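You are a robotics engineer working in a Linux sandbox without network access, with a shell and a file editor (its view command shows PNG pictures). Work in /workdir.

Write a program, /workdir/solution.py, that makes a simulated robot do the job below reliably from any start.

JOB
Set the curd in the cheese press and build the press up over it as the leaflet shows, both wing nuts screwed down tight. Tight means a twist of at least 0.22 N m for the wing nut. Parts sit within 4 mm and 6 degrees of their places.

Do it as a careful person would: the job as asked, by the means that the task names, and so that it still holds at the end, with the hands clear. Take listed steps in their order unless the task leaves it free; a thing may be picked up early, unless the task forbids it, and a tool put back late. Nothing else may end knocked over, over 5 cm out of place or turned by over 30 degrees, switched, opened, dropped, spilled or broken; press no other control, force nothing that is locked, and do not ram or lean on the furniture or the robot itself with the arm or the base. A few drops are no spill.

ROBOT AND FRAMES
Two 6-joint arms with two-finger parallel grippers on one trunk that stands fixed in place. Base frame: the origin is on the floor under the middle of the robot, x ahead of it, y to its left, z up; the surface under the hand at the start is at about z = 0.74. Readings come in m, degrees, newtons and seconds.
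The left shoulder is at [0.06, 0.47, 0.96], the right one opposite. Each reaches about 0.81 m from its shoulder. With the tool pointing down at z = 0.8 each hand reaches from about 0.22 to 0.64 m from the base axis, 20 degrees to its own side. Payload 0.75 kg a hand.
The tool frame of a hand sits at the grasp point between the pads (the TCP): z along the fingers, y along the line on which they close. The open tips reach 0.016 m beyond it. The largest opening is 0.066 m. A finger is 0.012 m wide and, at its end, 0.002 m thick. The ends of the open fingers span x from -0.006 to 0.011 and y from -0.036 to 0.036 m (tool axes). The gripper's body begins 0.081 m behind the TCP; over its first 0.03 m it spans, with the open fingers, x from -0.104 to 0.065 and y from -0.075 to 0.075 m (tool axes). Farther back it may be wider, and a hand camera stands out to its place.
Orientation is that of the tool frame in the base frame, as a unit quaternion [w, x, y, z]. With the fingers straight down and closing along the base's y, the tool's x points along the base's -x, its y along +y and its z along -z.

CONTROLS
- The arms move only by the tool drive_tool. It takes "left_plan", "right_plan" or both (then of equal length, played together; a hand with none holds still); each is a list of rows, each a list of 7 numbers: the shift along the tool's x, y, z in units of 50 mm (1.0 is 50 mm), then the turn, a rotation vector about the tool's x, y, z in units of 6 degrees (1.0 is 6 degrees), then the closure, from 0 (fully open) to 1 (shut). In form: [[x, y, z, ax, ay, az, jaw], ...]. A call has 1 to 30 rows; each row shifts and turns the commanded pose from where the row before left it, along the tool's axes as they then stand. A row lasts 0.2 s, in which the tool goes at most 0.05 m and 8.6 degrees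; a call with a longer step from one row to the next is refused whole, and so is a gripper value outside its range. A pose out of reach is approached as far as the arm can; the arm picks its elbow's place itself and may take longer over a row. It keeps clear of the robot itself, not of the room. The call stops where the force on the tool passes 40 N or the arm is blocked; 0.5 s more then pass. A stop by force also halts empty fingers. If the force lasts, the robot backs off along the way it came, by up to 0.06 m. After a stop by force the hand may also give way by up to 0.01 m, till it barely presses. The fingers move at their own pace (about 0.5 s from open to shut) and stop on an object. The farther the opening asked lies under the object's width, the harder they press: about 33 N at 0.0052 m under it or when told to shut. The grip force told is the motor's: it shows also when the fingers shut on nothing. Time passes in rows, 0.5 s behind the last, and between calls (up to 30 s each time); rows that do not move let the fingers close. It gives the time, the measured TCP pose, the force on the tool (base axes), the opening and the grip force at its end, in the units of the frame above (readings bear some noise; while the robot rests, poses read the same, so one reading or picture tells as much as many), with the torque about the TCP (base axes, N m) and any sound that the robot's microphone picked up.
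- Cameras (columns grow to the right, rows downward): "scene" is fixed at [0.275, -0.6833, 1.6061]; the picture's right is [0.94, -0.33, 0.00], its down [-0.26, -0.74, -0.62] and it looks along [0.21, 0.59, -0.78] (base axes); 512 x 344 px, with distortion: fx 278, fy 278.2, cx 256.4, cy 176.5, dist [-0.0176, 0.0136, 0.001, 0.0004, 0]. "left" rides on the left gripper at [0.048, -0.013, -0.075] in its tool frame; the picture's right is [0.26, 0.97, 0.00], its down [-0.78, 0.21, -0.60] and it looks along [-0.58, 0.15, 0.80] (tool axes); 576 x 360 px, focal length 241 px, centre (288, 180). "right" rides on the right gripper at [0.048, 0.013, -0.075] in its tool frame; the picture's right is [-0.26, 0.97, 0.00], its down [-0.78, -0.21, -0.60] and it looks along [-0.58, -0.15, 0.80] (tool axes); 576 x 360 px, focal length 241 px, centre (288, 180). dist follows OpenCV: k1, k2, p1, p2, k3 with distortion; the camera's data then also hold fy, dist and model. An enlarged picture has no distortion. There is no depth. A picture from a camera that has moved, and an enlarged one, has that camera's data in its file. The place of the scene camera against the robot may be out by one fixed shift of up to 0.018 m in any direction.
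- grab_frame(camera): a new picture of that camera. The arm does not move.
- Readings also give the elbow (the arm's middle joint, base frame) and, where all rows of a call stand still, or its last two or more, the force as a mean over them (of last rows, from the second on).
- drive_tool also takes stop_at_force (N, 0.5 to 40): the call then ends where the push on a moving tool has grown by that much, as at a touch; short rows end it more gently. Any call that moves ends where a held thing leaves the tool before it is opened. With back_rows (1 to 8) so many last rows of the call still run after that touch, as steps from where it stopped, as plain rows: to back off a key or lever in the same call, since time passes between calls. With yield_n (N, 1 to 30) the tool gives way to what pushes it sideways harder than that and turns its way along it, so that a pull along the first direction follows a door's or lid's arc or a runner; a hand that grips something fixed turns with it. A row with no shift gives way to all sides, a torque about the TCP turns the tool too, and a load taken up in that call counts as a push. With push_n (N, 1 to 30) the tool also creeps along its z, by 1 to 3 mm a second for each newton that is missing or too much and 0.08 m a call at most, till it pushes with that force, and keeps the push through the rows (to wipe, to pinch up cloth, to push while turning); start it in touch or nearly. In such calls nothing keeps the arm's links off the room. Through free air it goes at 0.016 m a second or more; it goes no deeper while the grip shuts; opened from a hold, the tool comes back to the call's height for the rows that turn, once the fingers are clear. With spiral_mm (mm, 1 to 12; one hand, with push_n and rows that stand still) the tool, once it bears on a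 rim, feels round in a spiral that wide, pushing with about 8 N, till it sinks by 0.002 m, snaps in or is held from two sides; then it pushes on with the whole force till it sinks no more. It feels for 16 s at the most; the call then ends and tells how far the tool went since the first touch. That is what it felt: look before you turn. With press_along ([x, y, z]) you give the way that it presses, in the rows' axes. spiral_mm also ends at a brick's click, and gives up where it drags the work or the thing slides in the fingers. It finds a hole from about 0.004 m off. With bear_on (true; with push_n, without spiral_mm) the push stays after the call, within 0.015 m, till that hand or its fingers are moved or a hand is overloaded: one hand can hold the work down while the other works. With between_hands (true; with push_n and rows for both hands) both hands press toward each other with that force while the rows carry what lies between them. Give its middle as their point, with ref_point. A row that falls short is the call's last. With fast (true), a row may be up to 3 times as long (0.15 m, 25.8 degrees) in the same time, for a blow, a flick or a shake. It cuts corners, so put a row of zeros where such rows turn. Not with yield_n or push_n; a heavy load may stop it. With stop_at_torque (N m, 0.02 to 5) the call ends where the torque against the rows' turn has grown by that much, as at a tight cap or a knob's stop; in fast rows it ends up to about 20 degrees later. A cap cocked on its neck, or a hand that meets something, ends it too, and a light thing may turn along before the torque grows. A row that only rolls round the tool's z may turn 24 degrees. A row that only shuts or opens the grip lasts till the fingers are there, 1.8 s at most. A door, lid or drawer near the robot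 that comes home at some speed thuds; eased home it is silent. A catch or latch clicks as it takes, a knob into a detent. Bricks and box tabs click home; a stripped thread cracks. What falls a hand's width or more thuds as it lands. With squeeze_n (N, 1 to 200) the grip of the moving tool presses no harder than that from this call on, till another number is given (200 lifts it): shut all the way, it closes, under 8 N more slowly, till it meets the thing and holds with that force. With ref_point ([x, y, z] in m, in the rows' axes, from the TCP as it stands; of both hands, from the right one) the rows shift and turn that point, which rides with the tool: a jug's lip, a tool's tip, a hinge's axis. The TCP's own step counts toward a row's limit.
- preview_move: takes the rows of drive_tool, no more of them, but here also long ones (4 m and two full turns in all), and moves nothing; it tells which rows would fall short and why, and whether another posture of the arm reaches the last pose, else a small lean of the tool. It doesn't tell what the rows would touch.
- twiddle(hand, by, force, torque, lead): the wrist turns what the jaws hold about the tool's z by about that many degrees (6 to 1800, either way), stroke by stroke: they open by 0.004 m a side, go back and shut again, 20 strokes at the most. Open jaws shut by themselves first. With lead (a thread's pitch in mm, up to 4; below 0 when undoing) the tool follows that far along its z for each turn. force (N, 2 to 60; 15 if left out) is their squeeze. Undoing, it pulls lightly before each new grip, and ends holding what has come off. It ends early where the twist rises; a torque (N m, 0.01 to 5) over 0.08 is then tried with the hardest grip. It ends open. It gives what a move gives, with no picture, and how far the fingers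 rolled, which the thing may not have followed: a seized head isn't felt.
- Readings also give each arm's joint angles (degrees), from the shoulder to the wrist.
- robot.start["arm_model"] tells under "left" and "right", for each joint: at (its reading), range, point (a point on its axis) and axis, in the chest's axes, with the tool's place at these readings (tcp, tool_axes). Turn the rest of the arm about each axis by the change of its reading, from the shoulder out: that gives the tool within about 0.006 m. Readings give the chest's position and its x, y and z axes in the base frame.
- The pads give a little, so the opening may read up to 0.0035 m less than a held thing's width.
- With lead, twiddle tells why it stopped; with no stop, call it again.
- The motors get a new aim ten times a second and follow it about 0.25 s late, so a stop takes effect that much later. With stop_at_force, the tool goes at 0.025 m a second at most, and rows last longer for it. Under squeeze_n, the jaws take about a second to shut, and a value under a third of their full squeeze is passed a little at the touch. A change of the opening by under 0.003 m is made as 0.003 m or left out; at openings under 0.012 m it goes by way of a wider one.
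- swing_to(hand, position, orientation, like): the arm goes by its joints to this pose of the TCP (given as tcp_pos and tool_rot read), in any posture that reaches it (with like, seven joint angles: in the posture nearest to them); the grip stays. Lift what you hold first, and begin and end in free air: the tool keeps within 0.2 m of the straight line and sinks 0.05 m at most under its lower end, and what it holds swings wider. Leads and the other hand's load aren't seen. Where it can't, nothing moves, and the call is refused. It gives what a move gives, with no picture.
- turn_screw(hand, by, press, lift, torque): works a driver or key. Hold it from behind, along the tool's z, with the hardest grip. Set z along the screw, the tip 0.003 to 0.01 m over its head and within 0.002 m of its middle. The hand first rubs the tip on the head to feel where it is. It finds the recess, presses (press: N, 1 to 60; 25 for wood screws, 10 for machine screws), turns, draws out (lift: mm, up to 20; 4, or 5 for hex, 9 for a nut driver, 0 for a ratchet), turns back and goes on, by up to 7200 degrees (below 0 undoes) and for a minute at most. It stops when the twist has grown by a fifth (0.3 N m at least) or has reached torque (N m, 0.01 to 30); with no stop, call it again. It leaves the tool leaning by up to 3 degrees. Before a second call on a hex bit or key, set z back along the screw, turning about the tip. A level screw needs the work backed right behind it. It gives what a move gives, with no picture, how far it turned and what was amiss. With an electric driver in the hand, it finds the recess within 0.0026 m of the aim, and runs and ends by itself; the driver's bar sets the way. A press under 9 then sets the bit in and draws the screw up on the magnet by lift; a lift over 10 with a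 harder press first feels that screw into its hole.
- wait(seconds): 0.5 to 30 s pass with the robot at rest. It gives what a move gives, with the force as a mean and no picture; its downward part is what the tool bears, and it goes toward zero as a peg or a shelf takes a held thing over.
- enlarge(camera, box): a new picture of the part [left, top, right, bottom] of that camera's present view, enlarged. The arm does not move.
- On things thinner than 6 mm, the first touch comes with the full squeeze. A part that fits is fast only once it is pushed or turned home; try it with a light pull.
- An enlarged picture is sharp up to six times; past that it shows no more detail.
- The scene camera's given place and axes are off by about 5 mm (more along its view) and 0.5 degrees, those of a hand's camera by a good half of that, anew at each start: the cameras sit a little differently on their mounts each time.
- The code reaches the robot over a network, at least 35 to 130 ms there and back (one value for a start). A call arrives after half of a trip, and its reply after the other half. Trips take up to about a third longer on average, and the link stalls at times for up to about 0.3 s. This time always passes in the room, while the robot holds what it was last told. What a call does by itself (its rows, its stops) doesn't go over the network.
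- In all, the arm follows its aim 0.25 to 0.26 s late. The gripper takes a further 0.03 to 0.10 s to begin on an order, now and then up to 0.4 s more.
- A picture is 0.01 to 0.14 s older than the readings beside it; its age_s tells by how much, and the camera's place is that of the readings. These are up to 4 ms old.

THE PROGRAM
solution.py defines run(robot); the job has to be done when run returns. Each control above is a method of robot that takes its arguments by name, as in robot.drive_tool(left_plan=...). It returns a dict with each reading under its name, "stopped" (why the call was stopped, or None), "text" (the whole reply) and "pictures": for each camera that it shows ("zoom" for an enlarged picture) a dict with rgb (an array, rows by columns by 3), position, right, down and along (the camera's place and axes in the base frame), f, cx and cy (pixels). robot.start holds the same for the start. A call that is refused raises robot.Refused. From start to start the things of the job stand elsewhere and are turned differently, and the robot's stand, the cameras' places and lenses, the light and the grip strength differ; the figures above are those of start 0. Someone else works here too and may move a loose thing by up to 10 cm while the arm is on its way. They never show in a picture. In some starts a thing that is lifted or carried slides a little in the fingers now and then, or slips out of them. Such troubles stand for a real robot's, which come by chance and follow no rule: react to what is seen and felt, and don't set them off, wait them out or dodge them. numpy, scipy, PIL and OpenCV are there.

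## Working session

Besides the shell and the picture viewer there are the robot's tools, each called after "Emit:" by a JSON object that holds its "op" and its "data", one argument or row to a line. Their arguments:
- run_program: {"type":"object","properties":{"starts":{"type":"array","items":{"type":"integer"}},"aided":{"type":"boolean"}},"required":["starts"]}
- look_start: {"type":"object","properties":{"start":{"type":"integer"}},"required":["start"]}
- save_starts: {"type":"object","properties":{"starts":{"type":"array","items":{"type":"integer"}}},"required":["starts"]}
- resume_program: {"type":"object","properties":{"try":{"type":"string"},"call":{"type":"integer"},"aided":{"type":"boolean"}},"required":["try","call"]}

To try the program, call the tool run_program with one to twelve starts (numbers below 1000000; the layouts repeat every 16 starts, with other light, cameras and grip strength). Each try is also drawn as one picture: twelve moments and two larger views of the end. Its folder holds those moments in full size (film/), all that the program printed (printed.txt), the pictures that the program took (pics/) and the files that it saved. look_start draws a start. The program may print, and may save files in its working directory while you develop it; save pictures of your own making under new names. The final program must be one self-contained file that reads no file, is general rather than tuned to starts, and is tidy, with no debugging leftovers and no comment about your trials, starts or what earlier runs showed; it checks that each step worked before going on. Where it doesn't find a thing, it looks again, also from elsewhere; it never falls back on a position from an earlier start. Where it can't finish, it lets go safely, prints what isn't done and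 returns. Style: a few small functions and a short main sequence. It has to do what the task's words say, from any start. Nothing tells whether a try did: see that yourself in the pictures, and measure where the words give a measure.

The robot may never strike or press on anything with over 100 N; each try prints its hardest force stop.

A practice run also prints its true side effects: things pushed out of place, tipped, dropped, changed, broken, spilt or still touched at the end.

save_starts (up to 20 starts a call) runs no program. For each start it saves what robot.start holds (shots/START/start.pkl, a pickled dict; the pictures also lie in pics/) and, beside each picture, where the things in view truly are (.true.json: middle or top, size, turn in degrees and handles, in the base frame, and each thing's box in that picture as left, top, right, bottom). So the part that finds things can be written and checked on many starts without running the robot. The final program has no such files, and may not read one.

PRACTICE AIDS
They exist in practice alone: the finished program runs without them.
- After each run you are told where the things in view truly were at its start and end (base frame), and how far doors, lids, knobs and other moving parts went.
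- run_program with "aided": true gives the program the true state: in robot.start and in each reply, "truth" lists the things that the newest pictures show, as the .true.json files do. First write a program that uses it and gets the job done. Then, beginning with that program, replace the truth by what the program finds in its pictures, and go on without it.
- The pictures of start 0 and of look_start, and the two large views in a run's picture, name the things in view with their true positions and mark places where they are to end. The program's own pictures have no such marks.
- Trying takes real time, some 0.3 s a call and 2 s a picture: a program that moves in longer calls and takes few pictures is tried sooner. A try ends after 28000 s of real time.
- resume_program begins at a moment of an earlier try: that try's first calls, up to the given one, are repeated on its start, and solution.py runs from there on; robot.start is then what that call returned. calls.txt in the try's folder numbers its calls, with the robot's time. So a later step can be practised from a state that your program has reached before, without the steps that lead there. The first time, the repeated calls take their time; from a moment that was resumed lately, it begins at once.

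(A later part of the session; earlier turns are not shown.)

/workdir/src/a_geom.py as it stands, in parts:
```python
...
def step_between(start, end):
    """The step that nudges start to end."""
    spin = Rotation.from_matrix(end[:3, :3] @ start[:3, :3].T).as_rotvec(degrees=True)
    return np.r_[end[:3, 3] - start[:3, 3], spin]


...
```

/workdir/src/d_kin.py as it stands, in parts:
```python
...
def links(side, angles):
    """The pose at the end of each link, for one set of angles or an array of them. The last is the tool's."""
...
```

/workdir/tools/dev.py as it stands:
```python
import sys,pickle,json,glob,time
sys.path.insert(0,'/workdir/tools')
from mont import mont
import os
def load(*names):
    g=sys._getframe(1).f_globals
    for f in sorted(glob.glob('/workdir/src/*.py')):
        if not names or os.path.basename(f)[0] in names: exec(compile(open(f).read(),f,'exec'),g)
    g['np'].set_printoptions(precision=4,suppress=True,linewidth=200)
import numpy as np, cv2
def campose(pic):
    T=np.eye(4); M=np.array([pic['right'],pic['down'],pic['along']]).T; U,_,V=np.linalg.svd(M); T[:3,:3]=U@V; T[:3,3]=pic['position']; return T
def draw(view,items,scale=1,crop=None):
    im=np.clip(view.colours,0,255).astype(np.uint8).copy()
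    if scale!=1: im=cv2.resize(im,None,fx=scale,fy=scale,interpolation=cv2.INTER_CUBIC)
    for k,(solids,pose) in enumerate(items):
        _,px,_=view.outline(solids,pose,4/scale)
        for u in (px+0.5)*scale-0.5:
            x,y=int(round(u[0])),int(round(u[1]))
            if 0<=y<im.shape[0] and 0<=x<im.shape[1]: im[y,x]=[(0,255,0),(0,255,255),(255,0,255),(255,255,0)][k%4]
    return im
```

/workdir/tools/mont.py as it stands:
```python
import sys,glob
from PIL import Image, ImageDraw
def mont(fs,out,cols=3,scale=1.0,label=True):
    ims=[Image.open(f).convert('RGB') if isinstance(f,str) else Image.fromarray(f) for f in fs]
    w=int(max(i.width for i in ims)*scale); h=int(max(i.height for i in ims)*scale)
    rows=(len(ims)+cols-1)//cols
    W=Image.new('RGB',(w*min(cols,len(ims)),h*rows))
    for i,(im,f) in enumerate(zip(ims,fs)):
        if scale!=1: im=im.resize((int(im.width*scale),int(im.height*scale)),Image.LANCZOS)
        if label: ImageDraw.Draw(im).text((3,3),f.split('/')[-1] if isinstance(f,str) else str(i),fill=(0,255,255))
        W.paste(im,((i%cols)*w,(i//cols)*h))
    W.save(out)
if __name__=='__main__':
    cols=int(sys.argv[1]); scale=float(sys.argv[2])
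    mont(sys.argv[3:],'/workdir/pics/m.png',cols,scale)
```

```bash
cd /workdir; cat > tools/t2.py <<'E'
from dev import *
load('a','c','d')
np.set_printoptions(precision=2)
L=pickle.load(open(sys.argv[1]+'/log.pkl','rb'))
s=sys.argv[2]
for e in L:
    d=e[s]
    if e['tag']=='go': q0=d['aim']; print('go',q0)
    print(e['tag'][:8].ljust(8),round((d['aim']-q0)[0],2),'\tq',d['q']-q0,'lag',d['aim']-d['q'],d['F'])
E
python3 tools/t2.py runs/011_start5 right
```

```text
go [37.69 13.92 71.08 -0.13 95.96 37.45]
go       0.0 	q [ 0.49  0.68  0.52  0.05 -0.22  0.38] lag [-0.49 -0.68 -0.52 -0.05  0.22 -0.38] [0.7, 1.5, -3.6]
go [40.1  41.05 39.53 -0.   99.42 40.1 ]
go       0.0 	q [-0.28 -0.1   0.02 -0.18  0.23 -0.43] lag [ 0.28  0.1  -0.02  0.18 -0.23  0.43] [-10.0, -9.4, -5.0]
stair    0.0 	q [-0.27 -0.08 -0.04 -0.18  0.27 -0.42] lag [ 0.27  0.08  0.04  0.18 -0.27  0.42] [-8.6, -10.2, -4.6]
stair    0.25 	q [-0.11 -0.07  0.08  0.15  0.17 -0.2 ] lag [0.36 0.32 0.17 0.1  0.08 0.45] [-1.4, -2.4, 0.7]
stair    0.5 	q [0.1  0.34 0.13 0.49 0.62 0.29] lag [ 0.4   0.16  0.37  0.01 -0.12  0.21] [-0.9, -2.3, 0.9]
stair    0.75 	q [0.41 0.46 0.31 0.54 0.74 0.61] lag [0.34 0.29 0.44 0.21 0.01 0.14] [1.9, 1.1, 3.3]
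stair    1.0 	q [0.66 0.83 0.48 0.89 1.11 0.69] lag [ 0.34  0.17  0.52  0.11 -0.11  0.31] [-0.2, -1.3, 0.8]
stair    1.25 	q [0.79 1.21 0.65 1.23 1.64 0.99] lag [ 0.46  0.04  0.6   0.02 -0.39  0.26] [-4.9, -5.9, -1.9]
stair    1.5 	q [1.17 1.38 0.7  1.32 1.66 1.39] lag [ 0.33  0.12  0.8   0.18 -0.16  0.11] [0.5, -1.2, 2.3]
stair    1.5 	q [1.21 1.2  1.13 1.24 1.48 1.4 ] lag [0.29 0.3  0.37 0.26 0.02 0.1 ] [1.8, 1.5, 3.4]
stair    1.25 	q [1.2  1.32 0.98 1.24 1.52 1.39] lag [ 0.05 -0.07  0.27  0.01 -0.27 -0.14] [-0.5, -0.6, 0.3]
stair    1.0 	q [1.21 1.53 0.5  0.92 1.61 1.36] lag [-0.21 -0.53  0.5   0.08 -0.61 -0.36] [-4.0, -3.5, -2.5]
stair    0.75 	q [1.17 1.48 0.16 0.71 1.42 1.28] lag [-0.42 -0.73  0.59  0.04 -0.67 -0.53] [-5.5, -4.1, -3.2]
stair    0.5 	q [0.83 1.37 0.15 0.63 1.13 0.81] lag [-0.33 -0.87  0.35 -0.13 -0.63 -0.31] [-4.9, -3.4, -4.2]
stair    0.25 	q [ 0.6   1.57 -0.25  0.25  0.73  0.52] lag [-0.35 -1.32  0.5  -0.   -0.48 -0.27] [2.3, 4.1, -1.3]
stair    0.0 	q [ 0.15  1.33 -0.05  0.28  0.28  0.08] lag [-0.15 -1.33  0.05 -0.28 -0.28 -0.08] [4.9, 4.3, -1.1]
stair    -0.25 	q [ 0.04  1.19 -0.61 -0.07  0.23 -0.32] lag [-0.29 -1.44  0.36 -0.18 -0.48  0.07] [6.5, 6.9, 1.2]
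stair    -0.5 	q [-0.09  0.87 -0.71 -0.42 -0.11 -0.16] lag [-0.41 -1.37  0.21 -0.08 -0.39 -0.34] [4.4, 4.2, -1.7]
stair    -0.75 	q [-0.33  0.95 -1.42 -0.79  0.07 -0.57] lag [-0.42 -1.7   0.67  0.04 -0.82 -0.18] [2.9, 3.1, -2.1]
stair    -1.0 	q [-0.64  0.3  -1.22 -1.09 -0.57 -0.82] lag [-0.36 -1.3   0.22  0.09 -0.43 -0.18] [5.1, 4.6, -1.1]
stair    -1.25 	q [-0.87  0.17 -1.36 -1.21 -0.64 -1.08] lag [-0.38 -1.42  0.11 -0.04 -0.61 -0.17] [0.5, 2.0, -3.2]
stair    -1.5 	q [-1.22 -0.01 -2.12 -1.26 -0.69 -1.33] lag [-0.28 -1.49  0.62 -0.24 -0.81 -0.17] [5.6, 5.9, -0.2]
stair    -1.5 	q [-1.24 -0.11 -2.02 -1.24 -0.85 -1.46] lag [-0.26 -1.39  0.52 -0.26 -0.65 -0.04] [3.6, 4.6, -0.3]
stair    -1.25 	q [-1.25 -0.12 -2.05 -1.15 -0.89 -1.34] lag [ 0.   -1.13  0.8  -0.1  -0.36  0.09] [9.2, 7.6, 3.4]
stair    -1.0 	q [-1.24 -0.15 -1.28 -1.24 -0.82 -1.22] lag [ 0.24 -0.85  0.28  0.24 -0.18  0.22] [1.8, 0.7, -1.7]
stair    -0.75 	q [-1.2  -0.08 -1.37 -0.74 -0.17 -0.98] lag [ 0.45 -0.67  0.62 -0.01 -0.58  0.23] [-0.1, -0.6, -1.4]
stair    -0.5 	q [-0.9  -0.07 -1.45 -0.62  0.23 -0.55] lag [ 0.4  -0.43  0.95  0.12 -0.73  0.05] [-3.1, -3.9, -2.1]
stair    -0.25 	q [-0.56 -0.22 -0.83 -0.38 -0.13 -0.51] lag [ 0.31 -0.03  0.58  0.13 -0.12  0.26] [4.1, 3.2, 3.8]
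stair    0.0 	q [-0.29 -0.15 -0.52 -0.19  0.09 -0.09] lag [ 0.29  0.15  0.52  0.19 -0.09  0.09] [3.3, 1.1, 3.4]
rest     0.0 	q [-0.29 -0.15 -0.5  -0.19  0.06 -0.09] lag [ 0.29  0.15  0.5   0.19 -0.06  0.09] [2.9, 1.4, 2.8]
rest     0.0 	q [-0.27 -0.17 -0.43 -0.19  0.01 -0.08] lag [ 0.27  0.17  0.43  0.19 -0.01  0.08] [2.1, 1.1, 4.5]
off      0.9 	q [0.62 0.54 0.35 0.86 0.8  0.65] lag [0.28 0.36 0.55 0.04 0.1  0.25] [0.1, 0.4, 2.7]
dither14 0.0 	q [-0.05  0.5  -0.57  0.03  0.64  0.07] lag [ 0.05 -0.5   0.57 -0.03 -0.64 -0.07] [-7.5, -6.8, -4.2]
off      -0.9 	q [-0.47  0.53 -1.13 -0.81 -0.37 -0.6 ] lag [-0.43 -1.43  0.23 -0.09 -0.53 -0.3 ] [2.2, 2.9, -3.1]
dither14 0.0 	q [ 0.05  0.79 -1.01  0.05  0.64  0.17] lag [-0.05 -0.79  1.01 -0.05 -0.64 -0.17] [0.8, 1.1, -1.0]
off      0.9 	q [ 0.68  0.99 -0.15  0.82  1.5   0.93] lag [ 0.22 -0.09  1.05  0.08 -0.6  -0.03] [-5.3, -5.0, 0.2]
dither28 0.0 	q [ 0.04  0.88 -0.53  0.11  0.31 -0.17] lag [-0.04 -0.88  0.53 -0.11 -0.31  0.17] [5.0, 5.5, 2.5]
off      -0.9 	q [-0.56  0.53 -1.21 -0.82 -0.29 -0.36] lag [-0.34 -1.43  0.31 -0.08 -0.61 -0.54] [2.3, 3.4, -2.9]
dither28 0.0 	q [-0.01  0.64 -0.62  0.14  0.33  0.13] lag [ 0.01 -0.64  0.62 -0.14 -0.33 -0.13] [1.2, 1.1, 0.2]
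off      0.9 	q [0.61 0.71 0.25 0.84 1.05 0.75] lag [ 0.29  0.19  0.65  0.06 -0.15  0.15] [-2.0, -0.6, 1.1]
dither9  0.0 	q [ 0.18  0.55 -0.69 -0.1   0.38  0.04] lag [-0.18 -0.55  0.69  0.1  -0.38 -0.04] [0.6, 1.6, 0.4]
off      -0.9 	q [-0.68  0.58 -1.5  -0.8  -0.21 -0.47] lag [-0.22 -1.48  0.6  -0.1  -0.69 -0.43] [3.9, 4.2, -1.5]
dither9  0.0 	q [ 0.09  0.52 -0.52  0.05  0.41  0.21] lag [-0.09 -0.52  0.52 -0.05 -0.41 -0.21] [-6.2, -5.6, -4.3]
go [17.93 10.94 82.98 -0.   86.07 17.93]
go       0.0 	q [ 0.2   0.7  -0.43  0.43  0.32  0.29] lag [-0.2  -0.7   0.43 -0.43 -0.32 -0.29] [6.9, 3.5, 3.1]
go [ 17.93  18.61 101.41   0.    59.98  17.93]
go       0.0 	q [ 0.15 -0.42 -0.56  0.5   0.48  0.13] lag [-0.15  0.42  0.56 -0.5  -0.48 -0.13] [0.9, 0.5, 3.0]
stair    0.0 	q [ 0.16 -0.41 -0.47  0.5   0.37  0.14] lag [-0.16  0.41  0.47 -0.5  -0.37 -0.14] [0.2, 0.4, 3.5]
stair    0.25 	q [ 0.19 -0.2  -0.05  0.5   0.11  0.17] lag [ 0.06  0.45  0.3  -0.25  0.14  0.08] [0.4, -1.6, 0.9]
stair    0.5 	q [ 0.19 -0.03  0.23  0.92  0.39  0.07] lag [ 0.31  0.53  0.27 -0.42  0.11  0.43] [0.4, -0.7, 2.6]
stair    0.75 	q [0.61 0.14 0.53 1.04 0.6  0.21] lag [ 0.14  0.61  0.22 -0.29  0.15  0.54] [0.9, -1.7, 2.2]
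stair    1.0 	q [0.81 0.43 0.79 1.35 0.8  0.7 ] lag [ 0.19  0.57  0.21 -0.35  0.2   0.3 ] [1.2, -0.3, 2.4]
stair    1.25 	q [1.02 0.62 1.1  1.79 1.02 0.8 ] lag [ 0.23  0.63  0.15 -0.54  0.23  0.45] [0.4, -0.3, 2.5]
stair    1.5 	q [1.18 0.98 1.16 2.14 1.47 1.01] lag [ 0.32  0.52  0.34 -0.64  0.03  0.49] [0.2, -0.7, 2.8]
stair    1.5 	q [1.19 0.95 1.24 2.15 1.41 1.03] lag [ 0.31  0.55  0.26 -0.65  0.09  0.47] [1.1, -0.7, 3.2]
stair    1.25 	q [1.27 0.99 1.33 1.79 1.4  1.39] lag [-0.02  0.26 -0.08 -0.54 -0.15 -0.14] [0.4, -0.4, 0.9]
stair    1.0 	q [1.22 1.03 1.24 1.69 0.86 1.27] lag [-0.22 -0.03 -0.24 -0.69  0.14 -0.27] [1.0, 1.5, 0.0]
stair    0.75 	q [1.16 1.02 1.13 1.59 0.77 0.81] lag [-0.41 -0.27 -0.38 -0.84 -0.02 -0.06] [0.2, 0.7, -3.0]
stair    0.5 	q [1.06 1.   0.88 1.03 0.71 0.77] lag [-0.56 -0.5  -0.38 -0.53 -0.21 -0.27] [-1.5, 0.3, -3.3]
stair    0.25 	q [0.88 0.92 0.6  0.77 0.43 0.61] lag [-0.63 -0.67 -0.35 -0.52 -0.18 -0.36] [0.1, 1.1, -3.3]
stair    0.0 	q [0.44 0.85 0.15 0.67 0.38 0.1 ] lag [-0.44 -0.85 -0.15 -0.67 -0.38 -0.1 ] [0.9, 1.4, -4.3]
stair    -0.25 	q [ 0.14  0.32  0.07  0.5  -0.17 -0.23] lag [-0.39 -0.57 -0.32 -0.75 -0.08 -0.02] [2.6, 1.6, -3.8]
stair    -0.5 	q [-0.14  0.05 -0.09  0.18 -0.61 -0.46] lag [-0.36 -0.55 -0.41 -0.68  0.11 -0.04] [2.5, 1.7, -4.4]
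stair    -0.75 	q [-0.36 -0.08 -0.28  0.19 -0.65 -0.69] lag [-0.39 -0.67 -0.47 -0.94 -0.1  -0.06] [-0.5, 1.7, -4.5]
stair    -1.0 	q [-0.61 -0.37 -0.5  -0.25 -0.98 -0.71] lag [-0.39 -0.63 -0.5  -0.75 -0.02 -0.29] [0.6, 2.2, -4.6]
stair    -1.25 	q [-0.9  -0.53 -0.94 -0.29 -0.96 -1.56] lag [-0.35 -0.72 -0.31 -0.96 -0.29  0.31] [0.4, 2.2, -3.8]
stair    -1.5 	q [-1.12 -0.6  -1.39 -0.63 -1.07 -1.73] lag [-0.38 -0.9  -0.11 -0.87 -0.43  0.23] [-0.4, 1.3, -4.6]
stair    -1.5 	q [-1.15 -0.6  -1.46 -0.63 -1.01 -1.75] lag [-0.35 -0.9  -0.04 -0.87 -0.49  0.25] [-0.4, 0.4, -4.5]
stair    -1.25 	q [-1.07 -0.68 -1.44 -0.63 -1.31 -1.56] lag [-0.18 -0.57  0.19 -0.62  0.06  0.31] [3.7, 0.8, -2.3]
stair    -1.0 	q [-1.02 -0.66 -1.37 -0.62 -0.92 -1.06] lag [ 0.02 -0.34  0.37 -0.38 -0.08  0.06] [4.8, 1.1, 0.1]
stair    -0.75 	q [-1.03 -0.67 -1.11 -0.34 -0.76 -0.98] lag [ 0.28 -0.08  0.36 -0.41  0.01  0.23] [3.3, 0.0, 1.0]
stair    -0.5 	q [-0.82 -0.68 -0.9   0.06 -0.59 -0.97] lag [ 0.32  0.18  0.4  -0.56  0.09  0.47] [2.7, 0.0, 1.5]
stair    -0.25 	q [-0.57 -0.57 -0.69  0.28 -0.25 -0.71] lag [ 0.32  0.32  0.44 -0.53  0.    0.46] [1.1, -1.1, 2.5]
stair    0.0 	q [-0.39 -0.42 -0.34  0.64 -0.14 -0.6 ] lag [ 0.39  0.42  0.34 -0.64  0.14  0.6 ] [1.0, -1.0, 2.4]
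rest     0.0 	q [-0.32 -0.36 -0.38  0.56 -0.01 -0.48] lag [ 0.32  0.36  0.38 -0.56  0.01  0.48] [0.2, -0.2, 2.4]
rest     0.0 	q [-0.32 -0.37 -0.35  0.56 -0.04 -0.59] lag [ 0.32  0.37  0.35 -0.56  0.04  0.59] [0.9, -0.8, 2.1]
off      0.9 	q [0.66 0.47 0.6  1.38 0.71 0.42] lag [ 0.24  0.43  0.3  -0.48  0.19  0.48] [-0.3, -1.7, 1.9]
dither14 0.0 	q [ 0.14  0.08  0.21  0.63 -0.1  -0.18] lag [-0.14 -0.08 -0.21 -0.63  0.1   0.18] [-0.6, 0.3, -0.9]
off      -0.9 	q [-0.54 -0.44 -0.17 -0.3  -0.99 -0.85] lag [-0.36 -0.46 -0.73 -0.6   0.09 -0.05] [0.8, 0.5, -4.4]
dither14 0.0 	q [ 0.03  0.12 -0.07  0.59  0.03 -0.27] lag [-0.03 -0.12  0.07 -0.59 -0.03  0.27] [2.5, 0.7, -0.8]
off      0.9 	q [0.75 0.39 0.69 1.3  0.84 0.56] lag [ 0.15  0.51  0.21 -0.4   0.06  0.34] [0.9, -0.5, 2.2]
dither28 0.0 	q [ 0.08  0.21  0.02  0.54  0.1  -0.08] lag [-0.08 -0.21 -0.02 -0.54 -0.1   0.08] [1.0, 0.8, -1.1]
off      -0.9 	q [-0.6  -0.33 -0.35 -0.13 -0.85 -0.87] lag [-0.3  -0.57 -0.55 -0.77 -0.05 -0.03] [0.9, 1.0, -3.0]
dither28 0.0 	q [ 0.19 -0.1   0.08  0.63 -0.15 -0.24] lag [-0.19  0.1  -0.08 -0.63  0.15  0.24] [3.7, 1.5, 1.3]
off      0.9 	q [0.66 0.5  0.62 1.47 0.88 0.38] lag [ 0.24  0.4   0.28 -0.57  0.02  0.52] [-0.1, -0.7, 1.9]
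dither9  0.0 	q [ 0.15  0.13  0.09  0.54  0.11 -0.01] lag [-0.15 -0.13 -0.09 -0.54 -0.11  0.01] [0.3, -0.1, -0.7]
off      -0.9 	q [-0.59 -0.33 -0.56 -0.22 -0.49 -0.94] lag [-0.31 -0.57 -0.34 -0.68 -0.41  0.04] [1.0, 0.4, -3.9]
dither9  0.0 	q [ 0.11  0.13  0.2   0.67 -0.03 -0.22] lag [-0.11 -0.13 -0.2  -0.67  0.03  0.22] [1.4, 0.8, -1.1]
```

```bash
cd /workdir; cat > tools/t2.py <<'E'
from dev import *
load('a','c','d')
np.set_printoptions(precision=2)
L=pickle.load(open(sys.argv[1]+'/log.pkl','rb'))
s=sys.argv[2]; sg=1 if s=='right' else -1
for e in L:
    d=e[s]; J=np.array(d['J'])[[0,1,3,4,5,6]]*[sg,1,1,sg,1,sg]+[0,11.23,-11.23,0,0,0]
    if e['tag']=='go': q0=d['aim']; print('go',q0)
    print(e['tag'][:8].ljust(8),round((d['aim']-q0)[0],2),'\tJ',J-q0,'J-q',J-d['q'],step_between(links(s,J)[-1],links(s,d['q'])[-1])[:3]*1e3)
E
python3 tools/t2.py runs/011_start5 right | head -75
```

```text
go [37.69 13.92 71.08 -0.13 95.96 37.45]
go       0.0 	J [ 0.51  0.71  0.49  0.03 -0.16  0.35] J-q [ 0.01  0.03 -0.03 -0.02  0.05 -0.03] [0.03 0.   0.01]
go [40.1  41.05 39.53 -0.   99.42 40.1 ]
go       0.0 	J [-0.3  -0.12  0.04 -0.1   0.28 -0.4 ] J-q [-0.02 -0.02  0.02  0.08  0.05  0.03] [ 0.27  0.07 -0.05]
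stair    0.0 	J [-0.3  -0.12  0.04 -0.1   0.28 -0.4 ] J-q [-0.03 -0.04  0.08  0.08  0.02  0.02] [0.27 0.17 0.05]
stair    0.25 	J [-0.1  -0.02  0.04  0.2   0.28 -0.2 ] J-q [ 0.01  0.05 -0.04  0.05  0.11 -0.  ] [ 0.34 -0.04  0.21]
stair    0.5 	J [0.1  0.38 0.04 0.5  0.78 0.2 ] J-q [ 0.    0.04 -0.09  0.01  0.16 -0.09] [ 0.23  0.13 -0.16]
stair    0.75 	J [0.4  0.38 0.44 0.6  0.68 0.6 ] J-q [-0.01 -0.08  0.13  0.06 -0.06 -0.01] [ 0.29  0.07 -0.02]
stair    1.0 	J [0.7  0.78 0.64 0.9  1.08 0.6 ] J-q [ 0.04 -0.05  0.16  0.01 -0.03 -0.09] [ 0.54 -0.02  0.37]
stair    1.25 	J [0.8  1.18 0.64 1.2  1.68 0.9 ] J-q [ 0.01 -0.03 -0.01 -0.03  0.04 -0.09] [ 0.09  0.12 -0.32]
stair    1.5 	J [1.2  1.28 0.74 1.3  1.68 1.3 ] J-q [ 0.02 -0.1   0.04 -0.02  0.02 -0.09] [ 0.31  0.11 -0.68]
stair    1.5 	J [1.2  1.38 0.94 1.3  1.58 1.4 ] J-q [-0.01  0.17 -0.19  0.06  0.11 -0.01] [-0.21 -0.33  0.5 ]
stair    1.25 	J [1.2  1.48 0.74 1.3  1.68 1.4 ] J-q [ 0.    0.16 -0.23  0.06  0.16  0.01] [-0.06 -0.34  0.14]
stair    1.0 	J [1.2  1.48 0.54 1.   1.58 1.4 ] J-q [-0.01 -0.05  0.04  0.08 -0.02  0.04] [ 0.18 -0.07 -0.21]
stair    0.75 	J [1.2  1.48 0.14 0.7  1.48 1.2 ] J-q [ 0.03  0.   -0.02 -0.01  0.07 -0.08] [ 0.31 -0.07 -0.07]
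stair    0.5 	J [ 0.8   1.48 -0.06  0.6   1.28  0.7 ] J-q [-0.03  0.11 -0.21 -0.03  0.16 -0.11] [-0.34  0.15 -0.14]
stair    0.25 	J [ 0.6   1.48 -0.06  0.3   0.58  0.4 ] J-q [ 0.   -0.09  0.19  0.05 -0.15 -0.12] [ 0.21 -0.06  0.17]
stair    0.0 	J [ 0.2   1.38 -0.16  0.3   0.38 -0.  ] J-q [ 0.05  0.04 -0.11  0.02  0.1  -0.08] [ 0.3  -0.38 -0.18]
stair    -0.25 	J [ 0.1   1.28 -0.86 -0.1   0.38 -0.3 ] J-q [ 0.06  0.09 -0.25 -0.03  0.16  0.02] [ 0.11 -0.51 -0.52]
stair    -0.5 	J [-0.1   0.98 -0.86 -0.4   0.08 -0.3 ] J-q [-0.01  0.11 -0.15  0.02  0.2  -0.14] [0.12 0.1  0.17]
stair    -0.75 	J [-0.3   0.88 -1.36 -0.7   0.08 -0.6 ] J-q [ 0.02 -0.07  0.06  0.09  0.01 -0.03] [ 0.54 -0.22 -0.3 ]
stair    -1.0 	J [-0.7   0.38 -1.36 -1.   -0.42 -0.8 ] J-q [-0.07  0.08 -0.14  0.09  0.15  0.02] [-0.12  0.24 -0.02]
stair    -1.25 	J [-0.9   0.28 -1.56 -1.2  -0.52 -1.1 ] J-q [-0.03  0.11 -0.2   0.01  0.12 -0.02] [-0.31 -0.01 -0.07]
stair    -1.5 	J [-1.2  -0.02 -2.06 -1.2  -0.82 -1.4 ] J-q [ 0.02 -0.01  0.06  0.06 -0.13 -0.07] [ 0.03 -0.49  0.21]
stair    -1.5 	J [-1.2  -0.12 -2.06 -1.3  -0.82 -1.5 ] J-q [ 0.04 -0.01 -0.04 -0.06  0.03 -0.04] [ 0.14 -0.12 -0.28]
stair    -1.25 	J [-1.2  -0.12 -2.06 -1.2  -0.82 -1.3 ] J-q [ 0.05 -0.   -0.01 -0.05  0.07  0.04] [ 0.36 -0.09 -0.07]
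stair    -1.0 	J [-1.2  -0.12 -1.26 -1.2  -0.82 -1.2 ] J-q [0.04 0.03 0.02 0.04 0.   0.02] [ 0.29 -0.35  0.36]
stair    -0.75 	J [-1.2  -0.22 -1.26 -0.8  -0.22 -1.  ] J-q [-0.   -0.14  0.11 -0.06 -0.05 -0.02] [ 0.1   0.38 -0.62]
stair    -0.5 	J [-0.9  -0.22 -1.26 -0.6   0.08 -0.7 ] J-q [ 0.   -0.16  0.19  0.02 -0.15 -0.15] [ 0.19  0.06 -0.38]
stair    -0.25 	J [-0.6  -0.22 -0.86 -0.3  -0.12 -0.5 ] J-q [-0.04 -0.   -0.03  0.08  0.01  0.01] [-0.07  0.03 -0.2 ]
stair    0.0 	J [-0.3  -0.12 -0.56 -0.2   0.08 -0.2 ] J-q [-0.01  0.03 -0.03 -0.01 -0.   -0.11] [-0.18 -0.01  0.04]
rest     0.0 	J [-0.2  -0.12 -0.56 -0.2   0.08 -0.2 ] J-q [ 0.09  0.03 -0.06 -0.01  0.02 -0.11] [ 0.38 -0.68 -0.06]
rest     0.0 	J [-0.2  -0.12 -0.56 -0.2   0.08 -0.2 ] J-q [ 0.07  0.04 -0.13 -0.01  0.07 -0.12] [ 0.28 -0.58 -0.26]
off      0.9 	J [0.7  0.58 0.34 0.8  0.88 0.6 ] J-q [ 0.08  0.04 -0.01 -0.06  0.08 -0.05] [ 0.46 -0.19  0.27]
dither14 0.0 	J [-0.    0.58 -0.66  0.1   0.78  0.1 ] J-q [ 0.05  0.08 -0.09  0.07  0.14  0.03] [ 0.57 -0.43  0.2 ]
off      -0.9 	J [-0.5   0.58 -1.16 -0.8  -0.32 -0.6 ] J-q [-0.03  0.05 -0.03  0.01  0.05  0.  ] [-0.14  0.21  0.29]
dither14 0.0 	J [-0.    0.78 -0.96  0.1   0.58  0.1 ] J-q [-0.05 -0.01  0.05  0.05 -0.06 -0.07] [-0.18  0.14  0.2 ]
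off      0.9 	J [ 0.7   0.98 -0.26  0.9   1.58  0.8 ] J-q [ 0.02 -0.01 -0.1   0.08  0.08 -0.13] [ 0.31 -0.34 -0.61]
dither28 0.0 	J [-0.    0.98 -0.66  0.1   0.48 -0.2 ] J-q [-0.04  0.1  -0.13 -0.01  0.17 -0.03] [-0.14  0.35  0.19]
off      -0.9 	J [-0.6   0.58 -1.26 -0.8  -0.12 -0.4 ] J-q [-0.04  0.05 -0.04  0.02  0.17 -0.04] [0.15 0.47 0.18]
dither28 0.0 	J [-0.    0.58 -0.46  0.1   0.18  0.1 ] J-q [ 0.01 -0.06  0.17 -0.04 -0.14 -0.03] [-0.03  0.06  0.35]
off      0.9 	J [0.6  0.78 0.14 0.9  1.18 0.7 ] J-q [-0.01  0.07 -0.11  0.06  0.13 -0.05] [ 0.1  -0.04  0.04]
dither9  0.0 	J [ 0.2   0.48 -0.56 -0.1   0.28 -0.  ] J-q [ 0.02 -0.07  0.13  0.   -0.09 -0.04] [ 0.22 -0.1   0.06]
off      -0.9 	J [-0.7   0.48 -1.36 -0.8  -0.32 -0.5 ] J-q [-0.02 -0.1   0.14 -0.   -0.11 -0.03] [-0.03  0.23 -0.13]
dither9  0.0 	J [-0.    0.58 -0.66  0.2   0.58  0.1 ] J-q [-0.09  0.06 -0.14  0.15  0.17 -0.11] [-0.05  0.26 -0.19]
go [17.93 10.94 82.98 -0.   86.07 17.93]
go       0.0 	J [ 0.17  0.69 -0.41  0.4   0.33  0.17] J-q [-0.03 -0.01  0.02 -0.03  0.01 -0.11] [0.03 0.32 0.03]
go [ 17.93  18.61 101.41   0.    59.98  17.93]
go       0.0 	J [ 0.17 -0.38 -0.64  0.5   0.52 -0.03] J-q [ 0.02  0.04 -0.08 -0.    0.04 -0.16] [-0.22 -0.22 -0.12]
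stair    0.0 	J [ 0.17 -0.38 -0.44  0.5   0.42 -0.03] J-q [ 0.01  0.02  0.03 -0.    0.05 -0.17] [0.39 0.05 0.3 ]
stair    0.25 	J [ 0.17 -0.18 -0.14  0.6   0.22  0.07] J-q [-0.02  0.02 -0.09  0.1   0.11 -0.09] [-0.06 -0.23 -0.29]
stair    0.5 	J [0.27 0.02 0.26 0.8  0.42 0.07] J-q [ 0.09  0.05  0.03 -0.12  0.03 -0.  ] [ 0.4  -0.06  0.45]
stair    0.75 	J [0.57 0.12 0.46 1.1  0.62 0.07] J-q [-0.04 -0.02 -0.07  0.06  0.02 -0.13] [-0.39 -0.04 -0.46]
stair    1.0 	J [0.77 0.42 0.86 1.5  0.82 0.57] J-q [-0.04 -0.02  0.07  0.15  0.02 -0.13] [ 0.51 -0.04  0.18]
stair    1.25 	J [1.07 0.62 1.06 1.8  1.12 0.77] J-q [ 0.05 -0.   -0.04  0.01  0.1  -0.03] [ 0.2  -0.32 -0.21]
stair    1.5 	J [1.17 1.02 1.26 2.1  1.42 0.97] J-q [-0.01  0.04  0.1  -0.04 -0.04 -0.04] [0.43 0.33 0.66]
stair    1.5 	J [1.17 1.02 1.26 2.1  1.42 0.97] J-q [-0.02  0.06  0.02 -0.05  0.01 -0.05] [0.13 0.33 0.46]
stair    1.25 	J [1.17 1.02 1.26 1.8  1.42 1.27] J-q [-0.1   0.03 -0.07  0.01  0.02 -0.12] [-0.46  0.41 -0.11]
stair    1.0 	J [1.27 1.02 1.26 1.6  0.92 1.27] J-q [ 0.05 -0.01  0.02 -0.09  0.06 -0.  ] [0.3  0.07 0.01]
stair    0.75 	J [1.27 1.02 1.16 1.5  0.82 0.77] J-q [ 0.11 -0.    0.03 -0.09  0.05 -0.04] [ 0.49 -0.25  0.11]
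stair    0.5 	J [1.07 1.02 0.86 1.   0.72 0.67] J-q [ 0.01  0.01 -0.02 -0.03  0.01 -0.09] [-0.11  0.01 -0.02]
stair    0.25 	J [0.87 1.02 0.56 0.8  0.52 0.57] J-q [-0.01  0.1  -0.04  0.03  0.09 -0.03] [0.16 0.01 0.42]
stair    0.0 	J [0.47 0.82 0.16 0.7  0.42 0.07] J-q [ 0.04 -0.03  0.01  0.03  0.04 -0.03] [ 0.26 -0.25 -0.14]
stair    -0.25 	J [ 0.17  0.32  0.06  0.5  -0.18 -0.23] J-q [ 0.03 -0.   -0.01 -0.   -0.01  0.  ] [-0.02 -0.23 -0.06]
stair    -0.5 	J [-0.13  0.12 -0.24  0.1  -0.48 -0.43] J-q [ 0.01  0.07 -0.15 -0.08  0.13  0.03] [-0.41  0.06 -0.27]
stair    -0.75 	J [-0.33 -0.08 -0.34  0.1  -0.58 -0.63] J-q [ 0.04 -0.   -0.06 -0.09  0.08  0.06] [-0.1   0.   -0.29]
stair    -1.0 	J [-0.63 -0.28 -0.54 -0.3  -0.88 -0.73] J-q [-0.02  0.09 -0.04 -0.05  0.1  -0.01] [0.13 0.32 0.38]
stair    -1.25 	J [-0.93 -0.48 -1.04 -0.3  -0.88 -1.63] J-q [-0.02  0.05 -0.1  -0.01  0.09 -0.07] [-0.28  0.11 -0.15]
stair    -1.5 	J [-1.03 -0.58 -1.34 -0.7  -1.08 -1.63] J-q [ 0.09  0.01  0.05 -0.07 -0.    0.1 ] [ 0.42 -0.29  0.34]
stair    -1.5 	J [-1.03 -0.58 -1.44 -0.7  -0.98 -1.63] J-q [ 0.12  0.01  0.02 -0.07  0.03  0.12] [ 0.38 -0.46  0.17]
stair    -1.25 	J [-1.13 -0.68 -1.44 -0.6  -1.28 -1.63] J-q [-0.06 -0.01  0.    0.03  0.03 -0.07] [ 0.    0.35 -0.03]
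stair    -1.0 	J [-1.13 -0.68 -1.34 -0.5  -0.88 -1.13] J-q [-0.11 -0.02  0.03  0.12  0.04 -0.07] [0.19 0.44 0.03]
stair    -0.75 	J [-1.03 -0.68 -1.14 -0.3  -0.68 -1.13] J-q [ 0.   -0.01 -0.03  0.04  0.08 -0.15] [ 0.15 -0.1  -0.18]
stair    -0.5 	J [-0.83 -0.68 -0.84 -0.   -0.68 -1.03] J-q [-0.01 -0.    0.06 -0.06 -0.08 -0.06] [0.   0.24 0.25]
stair    -0.25 	J [-0.63 -0.58 -0.64  0.3  -0.28 -0.83] J-q [-0.06 -0.01  0.05  0.02 -0.02 -0.12] [0.11 0.36 0.17]
```

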